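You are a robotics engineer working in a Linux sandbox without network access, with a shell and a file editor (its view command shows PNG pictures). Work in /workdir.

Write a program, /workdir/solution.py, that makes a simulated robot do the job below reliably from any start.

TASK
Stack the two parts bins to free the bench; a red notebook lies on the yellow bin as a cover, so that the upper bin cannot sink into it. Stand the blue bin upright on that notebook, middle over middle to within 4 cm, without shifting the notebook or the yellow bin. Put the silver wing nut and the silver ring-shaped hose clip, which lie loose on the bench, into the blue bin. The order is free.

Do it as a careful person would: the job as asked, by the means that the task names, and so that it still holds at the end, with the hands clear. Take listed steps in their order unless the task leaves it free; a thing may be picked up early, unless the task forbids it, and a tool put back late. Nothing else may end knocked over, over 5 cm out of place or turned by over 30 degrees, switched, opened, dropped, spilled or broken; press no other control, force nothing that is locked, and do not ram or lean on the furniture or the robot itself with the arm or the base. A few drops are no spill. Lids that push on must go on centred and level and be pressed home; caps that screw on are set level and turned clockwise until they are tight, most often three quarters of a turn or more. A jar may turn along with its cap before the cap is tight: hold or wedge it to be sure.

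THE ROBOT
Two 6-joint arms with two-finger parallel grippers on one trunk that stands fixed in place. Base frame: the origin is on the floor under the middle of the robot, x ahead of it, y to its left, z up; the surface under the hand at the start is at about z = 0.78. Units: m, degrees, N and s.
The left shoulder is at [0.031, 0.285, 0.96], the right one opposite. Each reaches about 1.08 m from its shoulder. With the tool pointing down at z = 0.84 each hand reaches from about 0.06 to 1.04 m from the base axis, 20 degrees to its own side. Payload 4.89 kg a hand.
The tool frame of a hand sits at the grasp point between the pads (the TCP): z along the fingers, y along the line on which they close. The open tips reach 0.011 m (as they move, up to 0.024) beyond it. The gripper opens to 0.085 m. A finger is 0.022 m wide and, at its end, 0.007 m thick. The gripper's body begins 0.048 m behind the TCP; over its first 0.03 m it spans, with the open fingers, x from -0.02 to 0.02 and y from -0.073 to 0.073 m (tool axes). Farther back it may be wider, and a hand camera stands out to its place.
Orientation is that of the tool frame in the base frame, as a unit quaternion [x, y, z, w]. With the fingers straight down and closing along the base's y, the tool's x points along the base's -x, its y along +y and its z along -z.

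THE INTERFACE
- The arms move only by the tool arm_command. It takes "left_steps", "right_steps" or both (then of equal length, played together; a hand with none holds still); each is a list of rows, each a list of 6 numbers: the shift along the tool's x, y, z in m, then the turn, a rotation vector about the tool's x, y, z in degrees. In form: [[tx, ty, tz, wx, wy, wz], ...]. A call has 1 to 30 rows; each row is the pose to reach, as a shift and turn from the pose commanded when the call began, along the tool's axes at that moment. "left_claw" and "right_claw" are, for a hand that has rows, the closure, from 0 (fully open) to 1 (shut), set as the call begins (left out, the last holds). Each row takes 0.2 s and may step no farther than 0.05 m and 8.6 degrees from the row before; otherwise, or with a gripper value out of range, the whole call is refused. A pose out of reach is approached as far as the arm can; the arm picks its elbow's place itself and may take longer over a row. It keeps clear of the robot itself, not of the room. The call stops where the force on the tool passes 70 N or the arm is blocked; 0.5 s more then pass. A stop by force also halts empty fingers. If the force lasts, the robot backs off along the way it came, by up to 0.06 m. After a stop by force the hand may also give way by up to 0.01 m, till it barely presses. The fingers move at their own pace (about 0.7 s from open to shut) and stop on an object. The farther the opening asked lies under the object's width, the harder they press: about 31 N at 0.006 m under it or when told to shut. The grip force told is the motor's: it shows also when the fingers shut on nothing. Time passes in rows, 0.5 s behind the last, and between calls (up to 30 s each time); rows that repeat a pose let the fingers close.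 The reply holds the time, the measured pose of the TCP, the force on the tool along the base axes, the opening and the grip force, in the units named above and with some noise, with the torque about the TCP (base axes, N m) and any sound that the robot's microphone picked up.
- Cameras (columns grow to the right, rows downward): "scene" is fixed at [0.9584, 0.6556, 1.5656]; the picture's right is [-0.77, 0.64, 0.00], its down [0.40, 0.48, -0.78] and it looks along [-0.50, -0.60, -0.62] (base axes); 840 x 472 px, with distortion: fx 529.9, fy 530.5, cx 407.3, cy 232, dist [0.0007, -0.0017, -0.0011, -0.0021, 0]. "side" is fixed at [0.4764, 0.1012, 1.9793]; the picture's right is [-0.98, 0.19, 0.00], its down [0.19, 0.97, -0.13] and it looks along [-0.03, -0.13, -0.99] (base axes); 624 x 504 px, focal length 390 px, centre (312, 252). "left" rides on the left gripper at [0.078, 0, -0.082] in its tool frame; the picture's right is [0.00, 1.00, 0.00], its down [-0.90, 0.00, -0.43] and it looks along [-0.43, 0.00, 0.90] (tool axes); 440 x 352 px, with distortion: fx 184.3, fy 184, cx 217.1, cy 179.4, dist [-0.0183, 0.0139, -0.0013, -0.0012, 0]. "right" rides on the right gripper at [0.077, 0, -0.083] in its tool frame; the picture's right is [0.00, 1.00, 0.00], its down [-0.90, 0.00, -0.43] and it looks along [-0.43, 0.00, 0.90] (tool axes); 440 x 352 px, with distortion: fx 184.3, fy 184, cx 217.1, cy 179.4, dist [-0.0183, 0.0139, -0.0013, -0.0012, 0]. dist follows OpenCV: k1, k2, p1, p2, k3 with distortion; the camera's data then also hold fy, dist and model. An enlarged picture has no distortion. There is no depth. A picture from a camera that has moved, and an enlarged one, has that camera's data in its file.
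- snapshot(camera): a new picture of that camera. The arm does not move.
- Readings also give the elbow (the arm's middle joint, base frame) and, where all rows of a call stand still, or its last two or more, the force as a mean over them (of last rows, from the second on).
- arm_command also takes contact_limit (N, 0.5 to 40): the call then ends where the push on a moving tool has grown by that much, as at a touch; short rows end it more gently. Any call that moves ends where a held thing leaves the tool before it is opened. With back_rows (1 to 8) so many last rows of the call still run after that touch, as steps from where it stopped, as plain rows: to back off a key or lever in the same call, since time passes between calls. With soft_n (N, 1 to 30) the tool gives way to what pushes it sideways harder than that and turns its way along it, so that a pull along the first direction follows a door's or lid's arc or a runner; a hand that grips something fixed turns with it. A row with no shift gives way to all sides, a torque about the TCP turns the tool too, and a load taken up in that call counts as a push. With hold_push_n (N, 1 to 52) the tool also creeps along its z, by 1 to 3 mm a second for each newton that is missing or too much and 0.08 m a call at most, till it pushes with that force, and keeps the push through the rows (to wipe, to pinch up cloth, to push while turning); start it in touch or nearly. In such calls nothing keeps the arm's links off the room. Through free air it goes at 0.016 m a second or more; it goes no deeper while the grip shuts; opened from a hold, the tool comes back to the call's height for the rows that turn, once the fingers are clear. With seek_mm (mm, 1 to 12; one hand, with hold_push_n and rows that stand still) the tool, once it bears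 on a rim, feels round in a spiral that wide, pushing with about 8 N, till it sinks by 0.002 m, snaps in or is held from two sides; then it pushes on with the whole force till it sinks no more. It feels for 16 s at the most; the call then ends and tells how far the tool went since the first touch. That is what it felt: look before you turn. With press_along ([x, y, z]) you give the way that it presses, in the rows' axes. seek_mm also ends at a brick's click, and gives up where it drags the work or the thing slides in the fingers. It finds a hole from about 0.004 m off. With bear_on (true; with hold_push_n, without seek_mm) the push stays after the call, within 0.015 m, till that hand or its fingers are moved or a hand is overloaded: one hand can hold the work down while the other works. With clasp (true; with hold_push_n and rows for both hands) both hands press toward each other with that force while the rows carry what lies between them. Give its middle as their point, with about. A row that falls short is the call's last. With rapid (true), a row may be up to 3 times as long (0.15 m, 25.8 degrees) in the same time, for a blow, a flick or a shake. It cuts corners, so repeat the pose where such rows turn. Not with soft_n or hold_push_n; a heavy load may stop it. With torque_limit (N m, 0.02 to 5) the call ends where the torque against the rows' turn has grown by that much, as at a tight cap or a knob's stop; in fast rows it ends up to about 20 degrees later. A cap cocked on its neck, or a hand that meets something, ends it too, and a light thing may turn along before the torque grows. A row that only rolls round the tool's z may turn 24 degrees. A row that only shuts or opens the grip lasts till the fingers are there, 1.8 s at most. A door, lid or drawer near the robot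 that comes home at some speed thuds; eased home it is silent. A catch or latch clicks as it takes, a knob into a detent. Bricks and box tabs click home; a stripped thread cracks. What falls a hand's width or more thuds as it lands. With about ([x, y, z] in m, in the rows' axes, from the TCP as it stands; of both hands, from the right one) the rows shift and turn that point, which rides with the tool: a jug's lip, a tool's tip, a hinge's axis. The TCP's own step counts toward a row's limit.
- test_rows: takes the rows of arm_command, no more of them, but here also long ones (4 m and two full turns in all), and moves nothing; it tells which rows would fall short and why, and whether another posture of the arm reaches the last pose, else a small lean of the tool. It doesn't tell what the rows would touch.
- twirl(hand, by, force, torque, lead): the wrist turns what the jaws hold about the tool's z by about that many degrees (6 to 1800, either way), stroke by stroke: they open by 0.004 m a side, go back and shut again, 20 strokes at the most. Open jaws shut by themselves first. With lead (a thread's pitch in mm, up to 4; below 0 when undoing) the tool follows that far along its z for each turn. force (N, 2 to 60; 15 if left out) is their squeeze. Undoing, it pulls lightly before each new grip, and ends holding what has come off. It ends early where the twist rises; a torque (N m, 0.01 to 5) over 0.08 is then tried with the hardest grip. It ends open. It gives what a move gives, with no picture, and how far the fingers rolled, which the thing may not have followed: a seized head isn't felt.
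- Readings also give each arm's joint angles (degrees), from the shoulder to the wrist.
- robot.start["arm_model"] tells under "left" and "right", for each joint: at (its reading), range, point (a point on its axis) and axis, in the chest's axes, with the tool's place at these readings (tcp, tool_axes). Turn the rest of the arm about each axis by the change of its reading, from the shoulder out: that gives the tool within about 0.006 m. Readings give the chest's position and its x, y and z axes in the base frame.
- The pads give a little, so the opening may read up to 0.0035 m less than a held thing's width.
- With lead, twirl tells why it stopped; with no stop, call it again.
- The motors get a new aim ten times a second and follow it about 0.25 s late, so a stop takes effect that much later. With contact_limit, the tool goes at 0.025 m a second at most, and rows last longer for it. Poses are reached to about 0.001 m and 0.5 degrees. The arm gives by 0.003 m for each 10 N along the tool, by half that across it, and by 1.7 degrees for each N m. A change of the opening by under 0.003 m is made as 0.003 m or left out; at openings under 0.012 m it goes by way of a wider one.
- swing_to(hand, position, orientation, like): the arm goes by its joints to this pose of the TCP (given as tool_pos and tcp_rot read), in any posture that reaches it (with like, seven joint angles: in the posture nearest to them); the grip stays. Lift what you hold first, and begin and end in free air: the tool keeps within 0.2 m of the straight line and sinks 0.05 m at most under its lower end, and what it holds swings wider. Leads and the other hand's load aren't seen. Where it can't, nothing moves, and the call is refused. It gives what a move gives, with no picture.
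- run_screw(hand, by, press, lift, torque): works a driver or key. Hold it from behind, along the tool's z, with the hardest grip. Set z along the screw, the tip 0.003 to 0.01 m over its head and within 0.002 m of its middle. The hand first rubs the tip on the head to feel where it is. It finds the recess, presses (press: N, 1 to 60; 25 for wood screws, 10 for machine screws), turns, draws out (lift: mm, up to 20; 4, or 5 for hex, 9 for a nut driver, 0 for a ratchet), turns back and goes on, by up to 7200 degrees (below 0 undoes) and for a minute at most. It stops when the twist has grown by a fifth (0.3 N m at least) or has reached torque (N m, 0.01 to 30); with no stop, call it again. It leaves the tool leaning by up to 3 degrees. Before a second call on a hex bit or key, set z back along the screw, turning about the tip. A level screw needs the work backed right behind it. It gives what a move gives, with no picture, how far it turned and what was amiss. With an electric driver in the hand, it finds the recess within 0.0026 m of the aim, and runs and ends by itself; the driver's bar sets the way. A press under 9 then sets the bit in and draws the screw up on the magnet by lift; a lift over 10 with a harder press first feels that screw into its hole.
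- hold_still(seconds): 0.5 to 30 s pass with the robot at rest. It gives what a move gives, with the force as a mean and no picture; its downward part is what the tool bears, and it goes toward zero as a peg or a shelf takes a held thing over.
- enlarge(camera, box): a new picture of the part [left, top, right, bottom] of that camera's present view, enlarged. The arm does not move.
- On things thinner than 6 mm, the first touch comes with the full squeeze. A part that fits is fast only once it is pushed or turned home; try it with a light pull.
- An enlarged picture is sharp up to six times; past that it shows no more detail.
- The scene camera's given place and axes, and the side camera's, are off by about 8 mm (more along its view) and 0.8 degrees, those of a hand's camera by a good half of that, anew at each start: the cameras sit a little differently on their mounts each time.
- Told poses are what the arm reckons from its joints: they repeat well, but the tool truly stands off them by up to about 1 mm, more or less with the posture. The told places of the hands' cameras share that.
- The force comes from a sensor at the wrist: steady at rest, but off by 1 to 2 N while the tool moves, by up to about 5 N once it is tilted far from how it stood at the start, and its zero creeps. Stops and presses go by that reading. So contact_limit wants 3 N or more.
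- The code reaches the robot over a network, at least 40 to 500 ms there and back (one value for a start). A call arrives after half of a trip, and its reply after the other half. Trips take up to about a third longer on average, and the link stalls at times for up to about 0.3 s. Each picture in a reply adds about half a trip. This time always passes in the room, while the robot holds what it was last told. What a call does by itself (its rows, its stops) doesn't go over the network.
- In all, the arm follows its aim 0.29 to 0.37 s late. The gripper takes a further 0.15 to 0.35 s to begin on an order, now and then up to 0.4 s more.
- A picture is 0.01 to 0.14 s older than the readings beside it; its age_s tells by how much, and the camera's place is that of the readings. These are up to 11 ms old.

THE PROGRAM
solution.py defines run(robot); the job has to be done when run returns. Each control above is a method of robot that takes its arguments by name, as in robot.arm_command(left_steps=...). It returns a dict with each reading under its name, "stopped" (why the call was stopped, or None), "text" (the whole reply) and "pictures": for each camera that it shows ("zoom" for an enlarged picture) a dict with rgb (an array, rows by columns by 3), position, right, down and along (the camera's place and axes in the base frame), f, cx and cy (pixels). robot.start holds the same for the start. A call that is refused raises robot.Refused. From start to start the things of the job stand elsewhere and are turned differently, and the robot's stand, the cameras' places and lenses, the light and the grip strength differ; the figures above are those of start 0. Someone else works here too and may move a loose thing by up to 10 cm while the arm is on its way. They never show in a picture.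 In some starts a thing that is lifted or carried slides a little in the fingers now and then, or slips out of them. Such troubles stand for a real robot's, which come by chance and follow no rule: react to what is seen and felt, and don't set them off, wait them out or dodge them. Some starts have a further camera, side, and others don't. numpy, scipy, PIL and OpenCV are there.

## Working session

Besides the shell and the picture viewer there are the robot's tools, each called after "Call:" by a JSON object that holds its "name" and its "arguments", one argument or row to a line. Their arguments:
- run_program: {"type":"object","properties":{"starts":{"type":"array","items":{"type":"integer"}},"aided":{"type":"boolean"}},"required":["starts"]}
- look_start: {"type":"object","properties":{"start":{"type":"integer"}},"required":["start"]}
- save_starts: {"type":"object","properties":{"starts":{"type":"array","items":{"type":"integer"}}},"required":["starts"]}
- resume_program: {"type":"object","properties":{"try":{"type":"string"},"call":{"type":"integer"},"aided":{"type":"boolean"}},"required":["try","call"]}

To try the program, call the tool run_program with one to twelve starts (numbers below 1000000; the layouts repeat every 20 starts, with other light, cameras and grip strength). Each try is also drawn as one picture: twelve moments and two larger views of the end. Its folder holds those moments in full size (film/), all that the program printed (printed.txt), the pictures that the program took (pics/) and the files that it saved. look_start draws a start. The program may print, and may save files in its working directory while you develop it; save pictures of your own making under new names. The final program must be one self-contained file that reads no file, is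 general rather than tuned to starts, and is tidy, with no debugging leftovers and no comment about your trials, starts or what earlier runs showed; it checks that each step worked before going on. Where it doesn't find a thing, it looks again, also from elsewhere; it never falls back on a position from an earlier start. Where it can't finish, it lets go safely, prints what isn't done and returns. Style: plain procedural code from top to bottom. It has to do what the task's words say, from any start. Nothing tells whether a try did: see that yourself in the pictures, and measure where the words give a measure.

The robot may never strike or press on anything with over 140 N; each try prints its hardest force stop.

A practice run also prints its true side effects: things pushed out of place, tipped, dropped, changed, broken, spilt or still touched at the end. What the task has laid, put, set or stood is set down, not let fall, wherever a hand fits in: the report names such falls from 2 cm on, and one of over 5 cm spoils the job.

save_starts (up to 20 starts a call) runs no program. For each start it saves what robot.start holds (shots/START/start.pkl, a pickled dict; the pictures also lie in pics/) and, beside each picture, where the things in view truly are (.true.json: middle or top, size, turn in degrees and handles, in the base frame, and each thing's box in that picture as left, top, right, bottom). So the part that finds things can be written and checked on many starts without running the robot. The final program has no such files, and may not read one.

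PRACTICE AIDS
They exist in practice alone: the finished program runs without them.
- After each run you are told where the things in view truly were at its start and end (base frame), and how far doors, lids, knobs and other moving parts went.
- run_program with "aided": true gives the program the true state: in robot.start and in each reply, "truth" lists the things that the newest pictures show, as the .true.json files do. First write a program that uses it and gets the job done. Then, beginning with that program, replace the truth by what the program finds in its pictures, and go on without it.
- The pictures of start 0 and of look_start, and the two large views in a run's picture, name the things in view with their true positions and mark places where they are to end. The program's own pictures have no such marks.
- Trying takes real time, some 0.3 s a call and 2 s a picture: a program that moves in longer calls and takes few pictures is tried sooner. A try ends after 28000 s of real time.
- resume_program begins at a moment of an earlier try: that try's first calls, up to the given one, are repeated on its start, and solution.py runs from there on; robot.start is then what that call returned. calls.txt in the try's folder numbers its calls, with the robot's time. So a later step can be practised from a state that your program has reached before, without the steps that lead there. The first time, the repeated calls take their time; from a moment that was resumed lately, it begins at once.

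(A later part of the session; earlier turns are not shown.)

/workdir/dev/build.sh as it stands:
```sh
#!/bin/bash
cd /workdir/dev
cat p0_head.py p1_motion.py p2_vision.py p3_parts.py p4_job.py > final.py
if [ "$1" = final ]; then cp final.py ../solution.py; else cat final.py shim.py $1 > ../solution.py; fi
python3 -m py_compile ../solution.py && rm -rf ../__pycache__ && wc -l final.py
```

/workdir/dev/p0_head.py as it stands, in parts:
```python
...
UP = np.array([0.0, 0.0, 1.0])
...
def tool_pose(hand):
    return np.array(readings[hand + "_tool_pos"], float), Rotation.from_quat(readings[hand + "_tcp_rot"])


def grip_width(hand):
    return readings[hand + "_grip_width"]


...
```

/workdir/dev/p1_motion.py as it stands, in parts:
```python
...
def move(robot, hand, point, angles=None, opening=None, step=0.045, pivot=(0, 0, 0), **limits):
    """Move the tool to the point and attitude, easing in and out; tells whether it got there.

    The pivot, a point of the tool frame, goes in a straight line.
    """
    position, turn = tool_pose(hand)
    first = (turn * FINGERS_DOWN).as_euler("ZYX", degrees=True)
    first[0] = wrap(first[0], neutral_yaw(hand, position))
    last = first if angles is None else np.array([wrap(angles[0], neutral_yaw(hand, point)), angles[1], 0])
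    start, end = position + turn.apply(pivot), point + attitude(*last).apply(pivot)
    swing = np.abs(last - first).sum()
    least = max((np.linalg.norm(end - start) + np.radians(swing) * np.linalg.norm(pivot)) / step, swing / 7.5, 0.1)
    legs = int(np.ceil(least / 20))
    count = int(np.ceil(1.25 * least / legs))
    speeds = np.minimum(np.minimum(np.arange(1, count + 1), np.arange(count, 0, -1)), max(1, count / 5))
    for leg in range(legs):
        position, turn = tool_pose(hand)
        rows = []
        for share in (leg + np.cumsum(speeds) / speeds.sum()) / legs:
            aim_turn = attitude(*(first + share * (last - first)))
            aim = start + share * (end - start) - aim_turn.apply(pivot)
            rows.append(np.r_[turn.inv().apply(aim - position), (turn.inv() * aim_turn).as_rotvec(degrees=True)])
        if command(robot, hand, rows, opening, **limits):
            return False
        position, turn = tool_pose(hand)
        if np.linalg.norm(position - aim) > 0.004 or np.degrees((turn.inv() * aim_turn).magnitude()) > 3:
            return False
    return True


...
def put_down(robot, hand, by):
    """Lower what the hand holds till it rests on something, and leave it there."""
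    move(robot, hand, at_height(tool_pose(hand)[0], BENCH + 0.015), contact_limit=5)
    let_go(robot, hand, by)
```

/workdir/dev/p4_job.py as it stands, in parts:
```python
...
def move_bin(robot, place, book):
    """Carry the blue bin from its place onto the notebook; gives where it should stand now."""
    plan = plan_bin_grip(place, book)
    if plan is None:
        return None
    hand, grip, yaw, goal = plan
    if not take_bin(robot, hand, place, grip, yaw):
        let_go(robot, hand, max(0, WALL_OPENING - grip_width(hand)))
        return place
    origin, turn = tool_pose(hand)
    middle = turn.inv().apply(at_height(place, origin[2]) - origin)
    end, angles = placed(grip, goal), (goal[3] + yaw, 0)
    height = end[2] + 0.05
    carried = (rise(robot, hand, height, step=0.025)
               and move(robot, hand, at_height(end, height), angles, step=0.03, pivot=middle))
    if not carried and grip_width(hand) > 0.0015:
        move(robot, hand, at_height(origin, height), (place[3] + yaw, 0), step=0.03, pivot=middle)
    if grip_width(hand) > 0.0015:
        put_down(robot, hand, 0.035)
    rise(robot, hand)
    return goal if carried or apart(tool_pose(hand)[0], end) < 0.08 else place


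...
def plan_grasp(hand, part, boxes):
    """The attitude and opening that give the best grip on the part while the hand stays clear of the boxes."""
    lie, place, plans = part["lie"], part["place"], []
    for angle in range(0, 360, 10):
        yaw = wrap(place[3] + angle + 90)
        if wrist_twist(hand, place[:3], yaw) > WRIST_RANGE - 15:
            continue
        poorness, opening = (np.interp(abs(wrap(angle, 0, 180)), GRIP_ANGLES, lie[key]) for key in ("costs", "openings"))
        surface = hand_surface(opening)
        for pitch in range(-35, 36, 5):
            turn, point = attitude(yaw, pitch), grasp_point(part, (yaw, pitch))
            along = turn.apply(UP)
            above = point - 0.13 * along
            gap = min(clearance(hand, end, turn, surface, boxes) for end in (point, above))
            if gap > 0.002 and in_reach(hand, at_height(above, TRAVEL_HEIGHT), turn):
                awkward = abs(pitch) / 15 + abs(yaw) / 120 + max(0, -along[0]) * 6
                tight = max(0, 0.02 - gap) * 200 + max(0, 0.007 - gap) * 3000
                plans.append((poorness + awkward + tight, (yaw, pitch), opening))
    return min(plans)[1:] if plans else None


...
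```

Call:
{"name": "run_program", "arguments": {
  "starts": [0,2,7,12],
  "aided": true
}}

```text
start 0: the program crashed; ended at 18 s after 9 calls; force stops 0; side effects: none; picture: runs/007_start0/film.png
truly, at the start (base frame, m): bin of washers middle [0.615, -0.291, 0.842], turned -125.0 degrees; notebook middle [0.63, 0.05, 0.911], turned -90.0 degrees; wing nut middle [0.493, 0.428, 0.79], turned -142.0 degrees; hose clip middle [0.555, 0.26, 0.786], turned -25.0 degrees; washer middle [0.546, -0.255, 0.785], turned 24.0 degrees; washer middle [0.56, -0.232, 0.785], turned 31.0 degrees; washer middle [0.571, -0.254, 0.785], turned 171.0 degrees; washer middle [0.536, -0.233, 0.785], turned -63.0 degrees; washer middle [0.522, -0.253, 0.785], turned 106.0 degrees; washer middle [0.585, -0.235, 0.785], turned -72.0 degrees; washer middle [0.532, -0.275, 0.785], turned -156.0 degrees; washer middle [0.553, -0.209, 0.785], turned 65.0 degrees; washer middle [0.577, -0.211, 0.785], turned -176.0 degrees; washer middle [0.507, -0.274, 0.785], turned -20.0 degrees; washer middle [0.531, -0.3, 0.785], turned 0.0 degrees; washer middle [0.567, -0.189, 0.785], turned -139.0 degrees
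truly, at the end (base frame, m): bin of washers middle [0.615, -0.291, 0.842], turned -125.0 degrees; notebook middle [0.63, 0.05, 0.911], turned -90.0 degrees; wing nut middle [0.493, 0.428, 0.79], turned -142.0 degrees; hose clip middle [0.555, 0.26, 0.786], turned -25.0 degrees; bottle cap middle [1.007, -0.379, 1.201], turned -129.0 degrees; clamp lever middle [0.874, -0.395, 0.954], turned to 0.0 degrees (shut 0.0, open 75.0); plastic bottle middle [1.007, -0.379, 1.111], turned -129.0 degrees
truly, parts that move: clamp lever turns from 0 (shut) to 75 (open) degrees: 0 at the start, 0 to 0 on the way, 0 at the end
Traceback (most recent call last):
  File "solution.py", line 1013, in run
    try: _run(robot)
         ~~~~^^^^^^^
  File "solution.py", line 944, in run
    do_job(robot, undone)
    ~~~~~~^^^^^^^^^^^^^^^
  File "solution.py", line 929, in do_job
    stack = None if book is None else stack_bins(robot, book)
                                      ~~~~~~~~~~^^^^^^^^^^^^^
  File "solution.py", line 742, in stack_bins
    place = survey(robot, spot_bin)
  File "solution.py", line 979, in g
    try: r = f(*a, **k)
             ~^^^^^^^^^
  File "solution.py", line 633, in survey
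    place = spot(look(robot, hand, np.array([x, y, BENCH + 0.1]), height, yaw))
                 ~~~~^^^^^^^^^^^^^^^^^^^^^^^^^^^^^^^^^^^^^^^^^^^^^^^^^^^^^^^^^
  File "solution.py", line 979, in g
    try: r = f(*a, **k)
             ~^^^^^^^^^
  File "solution.py", line 625, in look
    return snapshot(robot, hand)
  File "solution.py", line 601, in snapshot
    return prepare(hand, readings["pictures"][hand])
  File "solution.py", line 1007, in prepare
    if t['name'] != 'washer' and o and (np.linalg.norm(np.subtract(o['centre'], t['centre'])) > 0.004 or abs(o['tilt'] - t['tilt']) > 3): _say('TRUTH', t['name'], t['centre'], t['yaw'], t['tilt'])
                                                                                                             ~^^^^^^^^
KeyError: 'tilt'

start 2: the program crashed; ended at 71 s after 27 calls; force stops 0; side effects: none; picture: runs/007_start2/film.png
truly, at the start (base frame, m): bin of washers middle [0.595, -0.472, 0.842], turned 59.0 degrees; notebook middle [0.63, 0.0, 0.911], turned -90.0 degrees; wing nut middle [0.614, 0.11, 0.79], turned 15.0 degrees; hose clip middle [0.534, 0.15, 0.786], turned -57.0 degrees; bolt middle [0.551, 0.039, 0.793], turned -90.0 degrees; bolt middle [0.573, 0.039, 0.793], turned -90.0 degrees; bin of fixture bolts middle [0.63, 0.0, 0.842], turned -90.0 degrees; bolt middle [0.551, -0.021, 0.793], turned -90.0 degrees
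truly, at the end (base frame, m): bin of washers middle [0.592, -0.474, 0.842], turned 59.0 degrees; notebook middle [0.63, 0.0, 0.911], turned -90.0 degrees; wing nut middle [0.614, 0.11, 0.79], turned 15.0 degrees; hose clip middle [0.534, 0.15, 0.786], turned -57.0 degrees; clamp lever middle [0.874, -0.445, 0.954], turned to 0.0 degrees (shut 0.0, open 75.0); front hold-down finger middle [0.946, -0.47, 1.019], turned to 0.0 degrees (shut 0.0, open 80.0); brass thumb screw middle [0.886, -0.452, 0.921], turned to 0.0 degrees (shut 0.0, open 360.0); black star knob middle [0.919, -0.426, 0.96], turned to 0.0 degrees (shut 0.0, open 270.0); washer middle [0.639, -0.508, 0.785], turned -5.0 degrees; washer middle [0.627, -0.528, 0.785], turned 112.0 degrees; washer middle [0.664, -0.505, 0.785], turned -152.0 degrees; washer middle [0.651, -0.529, 0.785], turned -145.0 degrees; washer middle [0.677, -0.484, 0.785], turned 28.0 degrees; washer middle [0.675, -0.46, 0.785], turned -176.0 degrees; washer middle [0.636, -0.551, 0.785], turned 8.0 degrees; washer middle [0.676, -0.527, 0.785], turned 121.0 degrees
truly, parts that move: clamp lever turns from 0 (shut) to 75 (open) degrees: 0 at the start, 0 to 0 on the way, 0 at the end; front hold-down finger turns from 0 (shut) to 80 (open) degrees: 0 at the start, 0 to 0 on the way, 0 at the end; brass thumb screw turns from 0 (shut) to 360 (open) degrees: 0 at the start, 0 to 0 on the way, 0 at the end; black star knob turns from 0 (shut) to 270 (open) degrees: 0 at the start, 0 to 0 on the way, 0 at the end
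Traceback (most recent call last):
  File "solution.py", line 1013, in run
    try: _run(robot)
         ~~~~^^^^^^^
  File "solution.py", line 944, in run
    do_job(robot, undone)
    ~~~~~~^^^^^^^^^^^^^^^
  File "solution.py", line 929, in do_job
    stack = None if book is None else stack_bins(robot, book)
                                      ~~~~~~~~~~^^^^^^^^^^^^^
  File "solution.py", line 745, in stack_bins
    expected = move_bin(robot, place, book)
  File "solution.py", line 979, in g
    try: r = f(*a, **k)
             ~^^^^^^^^^
  File "solution.py", line 715, in move_bin
    if not take_bin(robot, hand, place, grip, yaw):
           ~~~~~~~~^^^^^^^^^^^^^^^^^^^^^^^^^^^^^^^
  File "solution.py", line 979, in g
    try: r = f(*a, **k)
             ~^^^^^^^^^
  File "solution.py", line 694, in take_bin
    pic = look(robot, hand, at_height(place, place[2] + BIN_HEIGHT), max(1.17, place[2] + 0.3), place[3] + yaw)
  File "solution.py", line 979, in g
    try: r = f(*a, **k)
             ~^^^^^^^^^
  File "solution.py", line 625, in look
    return snapshot(robot, hand)
  File "solution.py", line 601, in snapshot
    return prepare(hand, readings["pictures"][hand])
  File "solution.py", line 1007, in prepare
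    if t['name'] != 'washer' and o and (np.linalg.norm(np.subtract(o['centre'], t['centre'])) > 0.004 or abs(o['tilt'] - t['tilt']) > 3): _say('TRUTH', t['name'], t['centre'], t['yaw'], t['tilt'])
                                                                                                             ~^^^^^^^^
KeyError: 'tilt'

start 7: the program crashed; ended at 72 s after 27 calls; force stops 0; side effects: none; picture: runs/007_start7/film.png
truly, at the start (base frame, m): bin of washers middle [0.643, -0.515, 0.842], turned -57.0 degrees; notebook middle [0.68, -0.05, 0.911], turned -90.0 degrees; wing nut middle [0.729, 0.051, 0.79], turned -2.0 degrees; hose clip middle [0.546, 0.383, 0.786], turned -93.0 degrees
truly, at the end (base frame, m): bin of washers middle [0.645, -0.518, 0.842], turned -57.0 degrees; notebook middle [0.68, -0.05, 0.911], turned -90.0 degrees; wing nut middle [0.729, 0.051, 0.79], turned -2.0 degrees; hose clip middle [0.546, 0.383, 0.786], turned -93.0 degrees; clamp lever middle [0.924, -0.495, 0.954], turned to 0.0 degrees (shut 0.0, open 75.0); front hold-down finger middle [0.996, -0.52, 1.019], turned to 0.0 degrees (shut 0.0, open 80.0); brass thumb screw middle [0.936, -0.502, 0.921], turned to 0.0 degrees (shut 0.0, open 360.0); black star knob middle [0.969, -0.476, 0.96], turned to 0.0 degrees (shut 0.0, open 270.0); washer middle [0.595, -0.546, 0.785], turned -120.0 degrees; washer middle [0.582, -0.525, 0.785], turned -4.0 degrees; washer middle [0.587, -0.569, 0.785], turned 92.0 degrees; washer middle [0.622, -0.6, 0.785], turned 68.0 degrees; washer middle [0.57, -0.547, 0.785], turned 100.0 degrees; washer middle [0.6, -0.59, 0.785], turned -87.0 degrees; washer middle [0.557, -0.523, 0.785], turned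 -107.0 degrees; washer middle [0.562, -0.571, 0.785], turned 6.0 degrees
truly, parts that move: clamp lever turns from 0 (shut) to 75 (open) degrees: 0 at the start, 0 to 0 on the way, 0 at the end; front hold-down finger turns from 0 (shut) to 80 (open) degrees: 0 at the start, 0 to 0 on the way, 0 at the end; black star knob turns from 0 (shut) to 270 (open) degrees: 0 at the start, 0 to 0 on the way, 0 at the end; brass thumb screw turns from 0 (shut) to 360 (open) degrees: 0 at the start, 0 to 0 on the way, 0 at the end
Traceback (most recent call last):
  File "solution.py", line 1013, in run
    try: _run(robot)
         ~~~~^^^^^^^
  File "solution.py", line 944, in run
    do_job(robot, undone)
    ~~~~~~^^^^^^^^^^^^^^^
  File "solution.py", line 929, in do_job
    stack = None if book is None else stack_bins(robot, book)
                                      ~~~~~~~~~~^^^^^^^^^^^^^
  File "solution.py", line 745, in stack_bins
    expected = move_bin(robot, place, book)
  File "solution.py", line 979, in g
    try: r = f(*a, **k)
             ~^^^^^^^^^
  File "solution.py", line 715, in move_bin
    if not take_bin(robot, hand, place, grip, yaw):
           ~~~~~~~~^^^^^^^^^^^^^^^^^^^^^^^^^^^^^^^
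  File "solution.py", line 979, in g
    try: r = f(*a, **k)
             ~^^^^^^^^^
  File "solution.py", line 694, in take_bin
    pic = look(robot, hand, at_height(place, place[2] + BIN_HEIGHT), max(1.17, place[2] + 0.3), place[3] + yaw)
  File "solution.py", line 979, in g
    try: r = f(*a, **k)
             ~^^^^^^^^^
  File "solution.py", line 625, in look
    return snapshot(robot, hand)
  File "solution.py", line 601, in snapshot
    return prepare(hand, readings["pictures"][hand])
  File "solution.py", line 1007, in prepare
    if t['name'] != 'washer' and o and (np.linalg.norm(np.subtract(o['centre'], t['centre'])) > 0.004 or abs(o['tilt'] - t['tilt']) > 3): _say('TRUTH', t['name'], t['centre'], t['yaw'], t['tilt'])
                                                                                                             ~^^^^^^^^
KeyError: 'tilt'

start 12: the program crashed; ended at 14 s after 6 calls; force stops 0; side effects: none; picture: runs/007_start12/film.png
truly, at the start (base frame, m): bin of washers middle [0.646, -0.213, 0.842], turned -76.0 degrees; notebook middle [0.58, 0.0, 0.911], turned -90.0 degrees; wing nut middle [0.518, 0.154, 0.79], turned -158.0 degrees; hose clip middle [0.627, 0.197, 0.786], turned -133.0 degrees; bin of fixture bolts middle [0.58, 0.0, 0.842], turned -90.0 degrees; bolt middle [0.501, 0.039, 0.793], turned -90.0 degrees; bolt middle [0.479, 0.039, 0.793], turned 90.0 degrees; bolt middle [0.501, -0.021, 0.793], turned -90.0 degrees; bolt middle [0.479, -0.021, 0.793], turned 90.0 degrees; washer middle [0.537, -0.183, 0.785], turned -89.0 degrees; bolt middle [0.652, -0.021, 0.793], turned -90.0 degrees; washer middle [0.543, -0.207, 0.785], turned 114.0 degrees; washer middle [0.561, -0.19, 0.785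], turned -126.0 degrees; washer middle [0.55, -0.236, 0.785], turned -13.0 degrees; washer middle [0.566, -0.216, 0.785], turned 81.0 degrees; washer middle [0.583, -0.199, 0.785], turned -23.0 degrees
truly, at the end (base frame, m): bin of washers middle [0.646, -0.213, 0.842], turned -76.0 degrees; notebook middle [0.58, 0.0, 0.911], turned -90.0 degrees; wing nut middle [0.518, 0.154, 0.79], turned -158.0 degrees; hose clip middle [0.627, 0.197, 0.786], turned -133.0 degrees; bin of fixture bolts middle [0.58, 0.0, 0.842], turned -90.0 degrees; bolt middle [0.652, -0.021, 0.793], turned -90.0 degrees; bolt middle [0.501, 0.039, 0.793], turned -90.0 degrees; bolt middle [0.479, 0.039, 0.793], turned 90.0 degrees; washer middle [0.561, -0.19, 0.785], turned -126.0 degrees; washer middle [0.537, -0.183, 0.785], turned -89.0 degrees; washer middle [0.583, -0.199, 0.785], turned -23.0 degrees; washer middle [0.543, -0.207, 0.785], turned 114.0 degrees; washer middle [0.566, -0.216, 0.785], turned 81.0 degrees; washer middle [0.589, -0.223, 0.785], turned -139.0 degrees; washer middle [0.55, -0.236, 0.785], turned -13.0 degrees; washer middle [0.574, -0.242, 0.785], turned 73.0 degrees
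truly, parts that move: clamp lever turns from 0 (shut) to 75 (open) degrees: 0 at the start, 0 to 0 on the way, 0 at the end; front hold-down finger turns from 0 (shut) to 80 (open) degrees: 0 at the start, 0 to 0 on the way, 0 at the end; front probe tip slides from 0 (shut) to 4 (open) mm: 3.2 at the start, 3.2 to 3.2 on the way, 3.2 at the end; black star knob turns from 0 (shut) to 270 (open) degrees: 0 at the start, 0 to 0 on the way, 0 at the end
Traceback (most recent call last):
  File "solution.py", line 1013, in run
    try: _run(robot)
         ~~~~^^^^^^^
  File "solution.py", line 944, in run
    do_job(robot, undone)
    ~~~~~~^^^^^^^^^^^^^^^
  File "solution.py", line 928, in do_job
    book = find_notebook(robot)
  File "solution.py", line 979, in g
    try: r = f(*a, **k)
             ~^^^^^^^^^
  File "solution.py", line 644, in find_notebook
    place = spot_notebook(look(robot, hand, rough[:3], 1.16))
                          ~~~~^^^^^^^^^^^^^^^^^^^^^^^^^^^^^^
  File "solution.py", line 979, in g
    try: r = f(*a, **k)
             ~^^^^^^^^^
  File "solution.py", line 625, in look
    return snapshot(robot, hand)
  File "solution.py", line 601, in snapshot
    return prepare(hand, readings["pictures"][hand])
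  File "solution.py", line 1007, in prepare
    if t['name'] != 'washer' and o and (np.linalg.norm(np.subtract(o['centre'], t['centre'])) > 0.004 or abs(o['tilt'] - t['tilt']) > 3): _say('TRUTH', t['name'], t['centre'], t['yaw'], t['tilt'])
                                                                                                             ~^^^^^^^^
KeyError: 'tilt'
```

```bash
cd /workdir && sed -i "s/if t\['name'\] != 'washer' and o and/if t['name'] in ('wing nut', 'hose clip', 'bin of washers', 'notebook') and o and/" dev/shim.py && head -40 runs/007_start2/log.txt | cut -c1-220; grep -E "SHORT|set_fing" runs/007_start7/log.txt | cut -c1-250
```

```text
   0.0  TRUTH bolt [0.573, 0.039, 0.793] -90.0 0
   0.0  TRUTH bolt [0.551, -0.021, 0.793] -90.0 0
   0.0  TRUTH bolt [0.551, 0.039, 0.793] -90.0 0
   0.0  TRUTH bolt [0.573, 0.039, 0.793] -90.0 0
   0.0  TRUTH bolt [0.551, -0.021, 0.793] -90.0 0
   0.0  > find_notebook
   0.0   > survey .
   5.3    look = (array([ 0.62  , -0.2502,  1.28  ]), [3.7, 14.8, 0.0, 52.6, 67.3, 90.1, 3.7])
   5.3     outline score 0.99 err [-2.2 -5.3]
   5.3    spot_notebook = [ 0.6278 -0.0053  0.918  90.3963]
   5.3   survey = [ 0.6278 -0.0053  0.918  90.3963]
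  12.2   look = (array([ 0.6536, -0.0059,  1.1596]), [25.1, 33.8, 0.0, 43.2, 77.0, 90.1, 25.2])
  12.2    outline score 0.97 err [ 0.5 -3.3]
  12.2   spot_notebook = [ 0.6305 -0.0033  0.918  90.2087]
  12.2  find_notebook = [ 0.6305 -0.0033  0.918  90.2087]
  12.2  > survey .
  19.9   look = (array([ 0.6198, -0.251 ,  1.2812]), [3.5, 14.7, 0.0, 52.5, 67.2, 90.0, 3.6])
  19.9    outline score 0.94 err [ 2.8 -0.3]
  19.9   spot_bin = [ 0.5978 -0.4723  0.78   58.8627]
  19.9  survey = [ 0.5978 -0.4723  0.78   58.8627]
  19.9  > move_bin [ 0.5978 -0.4723  0.78   58.8627] [ 0.6305 -0.0033  0.918  90.2087]
  19.9   plan_bin_grip = (right [-0.0735 -0.015   0.092 ] -90 [ 0.6305 -0.0033  0.918  90.2087])
  19.9   > take_bin right [ 0.5978 -0.4723  0.78   58.8627] [-0.0735 -0.015   0.092 ]
  24.3    look = (array([ 0.6161, -0.4827,  1.1693]), [-20.4, 7.1, 0.0, 78.5, 85.4, 89.7, 10.7])
  24.3     outline score 0.99 err [ 1.1 -1.1]
  24.3    spot_bin = [ 0.5961 -0.4731  0.78   59.2639]
  28.8     outline score 0.94 err [ 1.9 -3.3]
  28.8    follow_bin = [ 0.5969 -0.4753  0.78   59.0604]
  37.0    set_fingers = 0.0027
  37.0   take_bin = True
  45.2   MOVE SHORT right [ 0.6457 -0.0768  1.06  ] [ 0.6448 -0.0755  1.065 ] no stop w 0.0027 F [0.0, -0.3, -4.5] [-0.25, -0.05, 0.0]
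  58.4   MOVE SHORT right [ 0.5709 -0.5472  0.795 ] [ 0.5713 -0.5467  0.8976] stopped in row 6 (right hand): the force on the tool changed by as much as was asked; the  w 0.0027 F [-0.3, 0.2, -2.0] [-0.09, -0.11, 0.01]
  60.3   set_fingers = 0.0381
  63.4  move_bin = [ 0.5978 -0.4723  0.78   58.8627]
  63.4  > survey .
  66.4   look = (array([ 0.6201, -0.2498,  1.2791]), [3.8, 14.8, 0.0, 52.7, 67.3, 90.3, 3.7])
  66.4    outline score 0.96 err [ 3.  -0.7]
  66.4   spot_bin = [ 0.595  -0.4747  0.78   58.5706]
  66.4  survey = [ 0.595  -0.4747  0.78   58.5706]
  66.4  > move_bin [ 0.595  -0.4747  0.78   58.5706] [ 0.6305 -0.0033  0.918  90.2087]
  37.6    set_fingers = 0.0029
  45.8   MOVE SHORT right [0.6621 0.021  1.06  ] [0.6608 0.0215 1.0559] no stop w 0.0029 F [-0.3, -0.6, -4.3] [0.35, 0.0, 0.0]
  60.0   MOVE SHORT right [ 0.5871 -0.4687  0.795 ] [ 0.5876 -0.4691  0.8724] stopped in row 6 (right hand): the force on the tool changed by as much as was asked; the  w 0.0029 F [-0.6, 0.1, -2.3] [0.0, -0.06, -0.06]
  61.9   set_fingers = 0.0381
```

```bash
cd /workdir/dev && python3 - <<'E'
s=open('p1_motion.py').read()
s=s.replace('''        position, turn = tool_pose(hand)
        if np.linalg.norm(position - aim) > 0.004 or np.degrees((turn.inv() * aim_turn).magnitude()) > 3:
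''','''        allowed = 0.004 + 0.03 * np.linalg.norm(aim - position)
        position, turn = tool_pose(hand)
        if np.linalg.norm(aim - position) > allowed or np.degrees((turn.inv() * aim_turn).magnitude()) > 3:
''')
open('p1_motion.py','w').write(s)
s=open('p4_job.py').read()
s=s.replace("height = end[2] + 0.05","height = end[2] + 0.06")
s=s.replace('''    if grip_width(hand) > 0.0015:
        put_down(robot, hand, 0.035)''','''    if carried:
        move(robot, hand, end + 0.045 * UP, angles)
    if grip_width(hand) > 0.0015:
        put_down(robot, hand, 0.035)''')
s=s.replace("max(0, 0.02 - gap) * 200","max(0, 0.02 - gap) * 300")
open('p4_job.py','w').write(s)
E
./build.sh
```

```text
958 final.py
```

Call:
{"name": "run_program", "arguments": {
  "starts": [0,2,7,12],
  "aided": true
}}

```text
start 0: the program crashed; ended at 65 s after 32 calls; force stops 0; side effects: none; picture: runs/008_start0/film.png
truly, at the start (base frame, m): bin of washers middle [0.615, -0.291, 0.842], turned -125.0 degrees; notebook middle [0.63, 0.05, 0.911], turned -90.0 degrees; wing nut middle [0.493, 0.428, 0.79], turned -142.0 degrees; hose clip middle [0.555, 0.26, 0.786], turned -25.0 degrees; washer middle [0.546, -0.255, 0.785], turned 24.0 degrees; washer middle [0.56, -0.232, 0.785], turned 31.0 degrees; washer middle [0.571, -0.254, 0.785], turned 171.0 degrees; washer middle [0.536, -0.233, 0.785], turned -63.0 degrees; washer middle [0.522, -0.253, 0.785], turned 106.0 degrees; washer middle [0.585, -0.235, 0.785], turned -72.0 degrees; washer middle [0.532, -0.275, 0.785], turned -156.0 degrees; washer middle [0.553, -0.209, 0.785], turned 65.0 degrees; washer middle [0.577, -0.211, 0.785], turned -176.0 degrees; washer middle [0.507, -0.274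, 0.785], turned -20.0 degrees; washer middle [0.531, -0.3, 0.785], turned 0.0 degrees; washer middle [0.567, -0.189, 0.785], turned -139.0 degrees
truly, at the end (base frame, m): bin of washers middle [0.627, 0.045, 0.98], turned -90.0 degrees; notebook middle [0.63, 0.05, 0.911], turned -90.0 degrees; wing nut middle [0.493, 0.428, 0.79], turned -142.0 degrees; hose clip middle [0.555, 0.26, 0.786], turned -25.0 degrees; bottle cap middle [0.9, 0.531, 1.0], turned -60.0 degrees; washer middle [0.551, 0.088, 0.923], turned -141.0 degrees; washer middle [0.57, 0.073, 0.923], turned -37.0 degrees; washer middle [0.549, 0.061, 0.923], turned 66.0 degrees; washer middle [0.57, 0.049, 0.923], turned -154.0 degrees; test card middle [0.8, 0.381, 0.781], turned -86.0 degrees; washer middle [0.551, 0.034, 0.923], turned 59.0 degrees; tall bottle middle [0.9, 0.531, 0.893], turned -60.0 degrees; washer middle [0.55, 0.009, 0.923], turned -121.0 degrees; washer middle [0.564, -0.011, 0.923], turned 35.0 degrees; washer middle [0.529, -0.004, 0.923], turned 16.0 degrees; bin of fixture bolts middle [0.63, 0.05, 0.842], turned -90.0 degrees
truly, parts that move: clamp lever turns from 0 (shut) to 75 (open) degrees: 0 at the start, 0 to 0 on the way, 0 at the end; black star knob turns from 0 (shut) to 270 (open) degrees: 0 at the start, 0 to 0 on the way, 0 at the end; front hold-down finger turns from 0 (shut) to 80 (open) degrees: 0 at the start, 0 to 0 on the way, 0 at the end; brass thumb screw turns from 0 (shut) to 360 (open) degrees: 0 at the start, 0 to 0 on the way, 0 at the end; front probe tip slides from 0 (shut) to 4 (open) mm: 3.2 at the start, 3.2 to 3.2 on the way, 3.2 at the end
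Traceback (most recent call last):
  File "solution.py", line 1016, in run
    try: _run(robot)
         ~~~~^^^^^^^
  File "solution.py", line 947, in run
    do_job(robot, undone)
    ~~~~~~^^^^^^^^^^^^^^^
  File "solution.py", line 938, in do_job
    if put_in_bin(robot, name, book, stack, known):
       ~~~~~~~~~~^^^^^^^^^^^^^^^^^^^^^^^^^^^^^^^^^
  File "solution.py", line 982, in g
    try: r = f(*a, **k)
             ~^^^^^^^^^
  File "solution.py", line 906, in put_in_bin
    part = known.get(name) or find_part(robot, name, stack, known)
                              ~~~~~~~~~^^^^^^^^^^^^^^^^^^^^^^^^^^^
  File "solution.py", line 982, in g
    try: r = f(*a, **k)
             ~^^^^^^^^^
  File "solution.py", line 798, in find_part
    suspects = scan_bench(robot, hand, at_height(stack[:2] + offset, BENCH), stack)
  File "solution.py", line 984, in g
    _say(name, '=', _fmt(r) if name != 'look' else (tool_pose(a[1])[0], readings[a[1] + '_joint angles']))
                    ~~~~^^^
  File "solution.py", line 973, in _fmt
    if isinstance(v, (list, tuple)): return '(' + ' '.join(_fmt(x) for x in v[:6]) + ')'
                                                  ~~~~~~~~^^^^^^^^^^^^^^^^^^^^^^^^
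  File "solution.py", line 973, in <genexpr>
    if isinstance(v, (list, tuple)): return '(' + ' '.join(_fmt(x) for x in v[:6]) + ')'
                                                           ~~~~^^^
  File "solution.py", line 970, in _fmt
    if t: e = ' err %.1f' % (1000 * apart(t['centre'] + (0.0035 * unit(t['yaw'] + 90) if v['lie']['name'] == 'hose clip' else 0), v['place']))
                                          ~~~~~~~~~~~~^~~~~~~~~~~~~~~~~~~~~~~~~~~~~~~~~~~~~~~~~~~~~~~~~~~~~~~~~~~~~~~~~~~~~~~~~~
TypeError: can only concatenate list (not "int") to list

start 2: the program crashed; ended at 66 s after 32 calls; force stops 0; side effects: none; picture: runs/008_start2/film.png
truly, at the start (base frame, m): bin of washers middle [0.595, -0.472, 0.842], turned 59.0 degrees; notebook middle [0.63, 0.0, 0.911], turned -90.0 degrees; wing nut middle [0.614, 0.11, 0.79], turned 15.0 degrees; hose clip middle [0.534, 0.15, 0.786], turned -57.0 degrees; bolt middle [0.551, 0.039, 0.793], turned -90.0 degrees; bolt middle [0.573, 0.039, 0.793], turned -90.0 degrees; bin of fixture bolts middle [0.63, 0.0, 0.842], turned -90.0 degrees; bolt middle [0.551, -0.021, 0.793], turned -90.0 degrees
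truly, at the end (base frame, m): bin of washers middle [0.628, -0.004, 0.98], turned 90.0 degrees; notebook middle [0.63, 0.0, 0.911], turned -90.0 degrees; wing nut middle [0.614, 0.11, 0.79], turned 15.0 degrees; hose clip middle [0.534, 0.15, 0.786], turned -57.0 degrees; bottle cap middle [0.949, 0.41, 1.0], turned -60.0 degrees; washer middle [0.705, 0.007, 0.923], turned -121.0 degrees; washer middle [0.685, -0.008, 0.923], turned 27.0 degrees; washer middle [0.726, -0.005, 0.923], turned 153.0 degrees; washer middle [0.707, -0.02, 0.923], turned -113.0 degrees; washer middle [0.685, -0.032, 0.923], turned 143.0 degrees; tall bottle middle [0.949, 0.41, 0.893], turned -60.0 degrees; test card middle [0.849, 0.26, 0.781], turned -86.0 degrees; washer middle [0.727, -0.035, 0.923], turned -80.0 degrees; washer middle [0.705, -0.047, 0.923], turned 40.0 degrees; washer middle [0.727, -0.059, 0.923], turned 77.0 degrees; sample bottle two middle [0.909, 0.53, 0.875], turned -98.0 degrees
truly, parts that move: clamp lever turns from 0 (shut) to 75 (open) degrees: 0 at the start, 0 to 0 on the way, 0 at the end; front hold-down finger turns from 0 (shut) to 80 (open) degrees: 0 at the start, 0 to 0 on the way, 0 at the end; brass thumb screw turns from 0 (shut) to 360 (open) degrees: 0 at the start, 0 to 0 on the way, 0 at the end; black star knob turns from 0 (shut) to 270 (open) degrees: 0 at the start, 0 to 0 on the way, 0 at the end
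Traceback (most recent call last):
  File "solution.py", line 1016, in run
    try: _run(robot)
         ~~~~^^^^^^^
  File "solution.py", line 947, in run
    do_job(robot, undone)
    ~~~~~~^^^^^^^^^^^^^^^
  File "solution.py", line 938, in do_job
    if put_in_bin(robot, name, book, stack, known):
       ~~~~~~~~~~^^^^^^^^^^^^^^^^^^^^^^^^^^^^^^^^^
  File "solution.py", line 982, in g
    try: r = f(*a, **k)
             ~^^^^^^^^^
  File "solution.py", line 906, in put_in_bin
    part = known.get(name) or find_part(robot, name, stack, known)
                              ~~~~~~~~~^^^^^^^^^^^^^^^^^^^^^^^^^^^
  File "solution.py", line 982, in g
    try: r = f(*a, **k)
             ~^^^^^^^^^
  File "solution.py", line 798, in find_part
    suspects = scan_bench(robot, hand, at_height(stack[:2] + offset, BENCH), stack)
  File "solution.py", line 984, in g
    _say(name, '=', _fmt(r) if name != 'look' else (tool_pose(a[1])[0], readings[a[1] + '_joint angles']))
                    ~~~~^^^
  File "solution.py", line 973, in _fmt
    if isinstance(v, (list, tuple)): return '(' + ' '.join(_fmt(x) for x in v[:6]) + ')'
                                                  ~~~~~~~~^^^^^^^^^^^^^^^^^^^^^^^^
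  File "solution.py", line 973, in <genexpr>
    if isinstance(v, (list, tuple)): return '(' + ' '.join(_fmt(x) for x in v[:6]) + ')'
                                                           ~~~~^^^
  File "solution.py", line 970, in _fmt
    if t: e = ' err %.1f' % (1000 * apart(t['centre'] + (0.0035 * unit(t['yaw'] + 90) if v['lie']['name'] == 'hose clip' else 0), v['place']))
                                          ~~~~~~~~~~~~^~~~~~~~~~~~~~~~~~~~~~~~~~~~~~~~~~~~~~~~~~~~~~~~~~~~~~~~~~~~~~~~~~~~~~~~~~
TypeError: can only concatenate list (not "int") to list

start 7: the program crashed; ended at 72 s after 32 calls; force stops 0; side effects: none; picture: runs/008_start7/film.png
truly, at the start (base frame, m): bin of washers middle [0.643, -0.515, 0.842], turned -57.0 degrees; notebook middle [0.68, -0.05, 0.911], turned -90.0 degrees; wing nut middle [0.729, 0.051, 0.79], turned -2.0 degrees; hose clip middle [0.546, 0.383, 0.786], turned -93.0 degrees
truly, at the end (base frame, m): bin of washers middle [0.683, -0.053, 0.98], turned -90.0 degrees; notebook middle [0.68, -0.05, 0.911], turned -90.0 degrees; wing nut middle [0.729, 0.051, 0.79], turned -2.0 degrees; hose clip middle [0.546, 0.383, 0.786], turned -93.0 degrees; bottle cap middle [0.903, 0.36, 1.0], turned -60.0 degrees; tall bottle middle [0.903, 0.36, 0.893], turned -60.0 degrees; washer middle [0.606, -0.01, 0.923], turned -140.0 degrees; washer middle [0.626, -0.024, 0.923], turned -37.0 degrees; washer middle [0.585, -0.022, 0.923], turned 100.0 degrees; test card middle [0.803, 0.21, 0.781], turned -86.0 degrees; washer middle [0.605, -0.037, 0.923], turned 66.0 degrees; washer middle [0.626, -0.049, 0.923], turned -153.0 degrees; sample bottle two middle [0.863, 0.48, 0.875], turned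 -98.0 degrees; washer middle [0.585, -0.052, 0.923], turned -27.0 degrees; washer middle [0.607, -0.064, 0.923], turned 59.0 degrees; washer middle [0.585, -0.076, 0.923], turned 141.0 degrees
truly, parts that move: clamp lever turns from 0 (shut) to 75 (open) degrees: 0 at the start, 0 to 0 on the way, 0 at the end; front hold-down finger turns from 0 (shut) to 80 (open) degrees: 0 at the start, 0 to 0 on the way, 0 at the end; black star knob turns from 0 (shut) to 270 (open) degrees: 0 at the start, 0 to 0 on the way, 0 at the end; front probe tip slides from 0 (shut) to 4 (open) mm: 3.2 at the start, 3.2 to 3.2 on the way, 3.2 at the end; brass thumb screw turns from 0 (shut) to 360 (open) degrees: 0 at the start, 0 to 0 on the way, 0 at the end
Traceback (most recent call last):
  File "solution.py", line 1016, in run
    try: _run(robot)
         ~~~~^^^^^^^
  File "solution.py", line 947, in run
    do_job(robot, undone)
    ~~~~~~^^^^^^^^^^^^^^^
  File "solution.py", line 938, in do_job
    if put_in_bin(robot, name, book, stack, known):
       ~~~~~~~~~~^^^^^^^^^^^^^^^^^^^^^^^^^^^^^^^^^
  File "solution.py", line 982, in g
    try: r = f(*a, **k)
             ~^^^^^^^^^
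  File "solution.py", line 906, in put_in_bin
    part = known.get(name) or find_part(robot, name, stack, known)
                              ~~~~~~~~~^^^^^^^^^^^^^^^^^^^^^^^^^^^
  File "solution.py", line 982, in g
    try: r = f(*a, **k)
             ~^^^^^^^^^
  File "solution.py", line 798, in find_part
    suspects = scan_bench(robot, hand, at_height(stack[:2] + offset, BENCH), stack)
  File "solution.py", line 984, in g
    _say(name, '=', _fmt(r) if name != 'look' else (tool_pose(a[1])[0], readings[a[1] + '_joint angles']))
                    ~~~~^^^
  File "solution.py", line 973, in _fmt
    if isinstance(v, (list, tuple)): return '(' + ' '.join(_fmt(x) for x in v[:6]) + ')'
                                                  ~~~~~~~~^^^^^^^^^^^^^^^^^^^^^^^^
  File "solution.py", line 973, in <genexpr>
    if isinstance(v, (list, tuple)): return '(' + ' '.join(_fmt(x) for x in v[:6]) + ')'
                                                           ~~~~^^^
  File "solution.py", line 970, in _fmt
    if t: e = ' err %.1f' % (1000 * apart(t['centre'] + (0.0035 * unit(t['yaw'] + 90) if v['lie']['name'] == 'hose clip' else 0), v['place']))
                                          ~~~~~~~~~~~~^~~~~~~~~~~~~~~~~~~~~~~~~~~~~~~~~~~~~~~~~~~~~~~~~~~~~~~~~~~~~~~~~~~~~~~~~~
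TypeError: can only concatenate list (not "int") to list

start 12: the program crashed; ended at 73 s after 32 calls; force stops 0; side effects: none; picture: runs/008_start12/film.png
truly, at the start (base frame, m): bin of washers middle [0.646, -0.213, 0.842], turned -76.0 degrees; notebook middle [0.58, 0.0, 0.911], turned -90.0 degrees; wing nut middle [0.518, 0.154, 0.79], turned -158.0 degrees; hose clip middle [0.627, 0.197, 0.786], turned -133.0 degrees; bin of fixture bolts middle [0.58, 0.0, 0.842], turned -90.0 degrees; bolt middle [0.501, 0.039, 0.793], turned -90.0 degrees; bolt middle [0.479, 0.039, 0.793], turned 90.0 degrees; bolt middle [0.501, -0.021, 0.793], turned -90.0 degrees; bolt middle [0.479, -0.021, 0.793], turned 90.0 degrees; washer middle [0.537, -0.183, 0.785], turned -89.0 degrees; bolt middle [0.652, -0.021, 0.793], turned -90.0 degrees; washer middle [0.543, -0.207, 0.785], turned 114.0 degrees; washer middle [0.561, -0.19, 0.785], turned -126.0 degrees; washer middle [0.55, -0.236, 0.785], turned -13.0 degrees; washer middle [0.566, -0.216, 0.785], turned 81.0 degrees; washer middle [0.583, -0.199, 0.785], turned -23.0 degrees
truly, at the end (base frame, m): bin of washers middle [0.592, -0.006, 0.98], turned -90.0 degrees; notebook middle [0.58, 0.0, 0.911], turned -90.0 degrees; wing nut middle [0.518, 0.154, 0.79], turned -158.0 degrees; hose clip middle [0.627, 0.197, 0.786], turned -133.0 degrees; bottle cap middle [0.85, 0.485, 1.0], turned -60.0 degrees; washer middle [0.493, 0.05, 0.923], turned -104.0 degrees; washer middle [0.515, 0.038, 0.923], turned -141.0 degrees; washer middle [0.534, 0.023, 0.923], turned -37.0 degrees; washer middle [0.493, 0.026, 0.923], turned 100.0 degrees; washer middle [0.513, 0.011, 0.923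], turned 66.0 degrees; washer middle [0.534, -0.002, 0.923], turned -154.0 degrees; test card middle [0.75, 0.335, 0.781], turned -86.0 degrees; washer middle [0.493, -0.004, 0.923], turned -28.0 degrees; tall bottle middle [0.85, 0.485, 0.893], turned -60.0 degrees; washer middle [0.514, -0.017, 0.923], turned 59.0 degrees; washer middle [0.493, -0.029, 0.923], turned 141.0 degrees
truly, parts that move: clamp lever turns from 0 (shut) to 75 (open) degrees: 0 at the start, 0 to 0 on the way, 0 at the end; front hold-down finger turns from 0 (shut) to 80 (open) degrees: 0 at the start, 0 to 0 on the way, 0 at the end; front probe tip slides from 0 (shut) to 4 (open) mm: 3.2 at the start, 3.2 to 3.2 on the way, 3.2 at the end; black star knob turns from 0 (shut) to 270 (open) degrees: 0 at the start, 0 to 0 on the way, 0 at the end; brass thumb screw turns from 0 (shut) to 360 (open) degrees: 0 at the start, 0 to 0 on the way, 0 at the end
Traceback (most recent call last):
  File "solution.py", line 1016, in run
    try: _run(robot)
         ~~~~^^^^^^^
  File "solution.py", line 947, in run
    do_job(robot, undone)
    ~~~~~~^^^^^^^^^^^^^^^
  File "solution.py", line 938, in do_job
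    if put_in_bin(robot, name, book, stack, known):
       ~~~~~~~~~~^^^^^^^^^^^^^^^^^^^^^^^^^^^^^^^^^
  File "solution.py", line 982, in g
    try: r = f(*a, **k)
             ~^^^^^^^^^
  File "solution.py", line 906, in put_in_bin
    part = known.get(name) or find_part(robot, name, stack, known)
                              ~~~~~~~~~^^^^^^^^^^^^^^^^^^^^^^^^^^^
  File "solution.py", line 982, in g
    try: r = f(*a, **k)
             ~^^^^^^^^^
  File "solution.py", line 798, in find_part
    suspects = scan_bench(robot, hand, at_height(stack[:2] + offset, BENCH), stack)
  File "solution.py", line 984, in g
    _say(name, '=', _fmt(r) if name != 'look' else (tool_pose(a[1])[0], readings[a[1] + '_joint angles']))
                    ~~~~^^^
  File "solution.py", line 973, in _fmt
    if isinstance(v, (list, tuple)): return '(' + ' '.join(_fmt(x) for x in v[:6]) + ')'
                                                  ~~~~~~~~^^^^^^^^^^^^^^^^^^^^^^^^
  File "solution.py", line 973, in <genexpr>
    if isinstance(v, (list, tuple)): return '(' + ' '.join(_fmt(x) for x in v[:6]) + ')'
                                                           ~~~~^^^
  File "solution.py", line 970, in _fmt
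    if t: e = ' err %.1f' % (1000 * apart(t['centre'] + (0.0035 * unit(t['yaw'] + 90) if v['lie']['name'] == 'hose clip' else 0), v['place']))
                                          ~~~~~~~~~~~~^~~~~~~~~~~~~~~~~~~~~~~~~~~~~~~~~~~~~~~~~~~~~~~~~~~~~~~~~~~~~~~~~~~~~~~~~~
TypeError: can only concatenate list (not "int") to list
```

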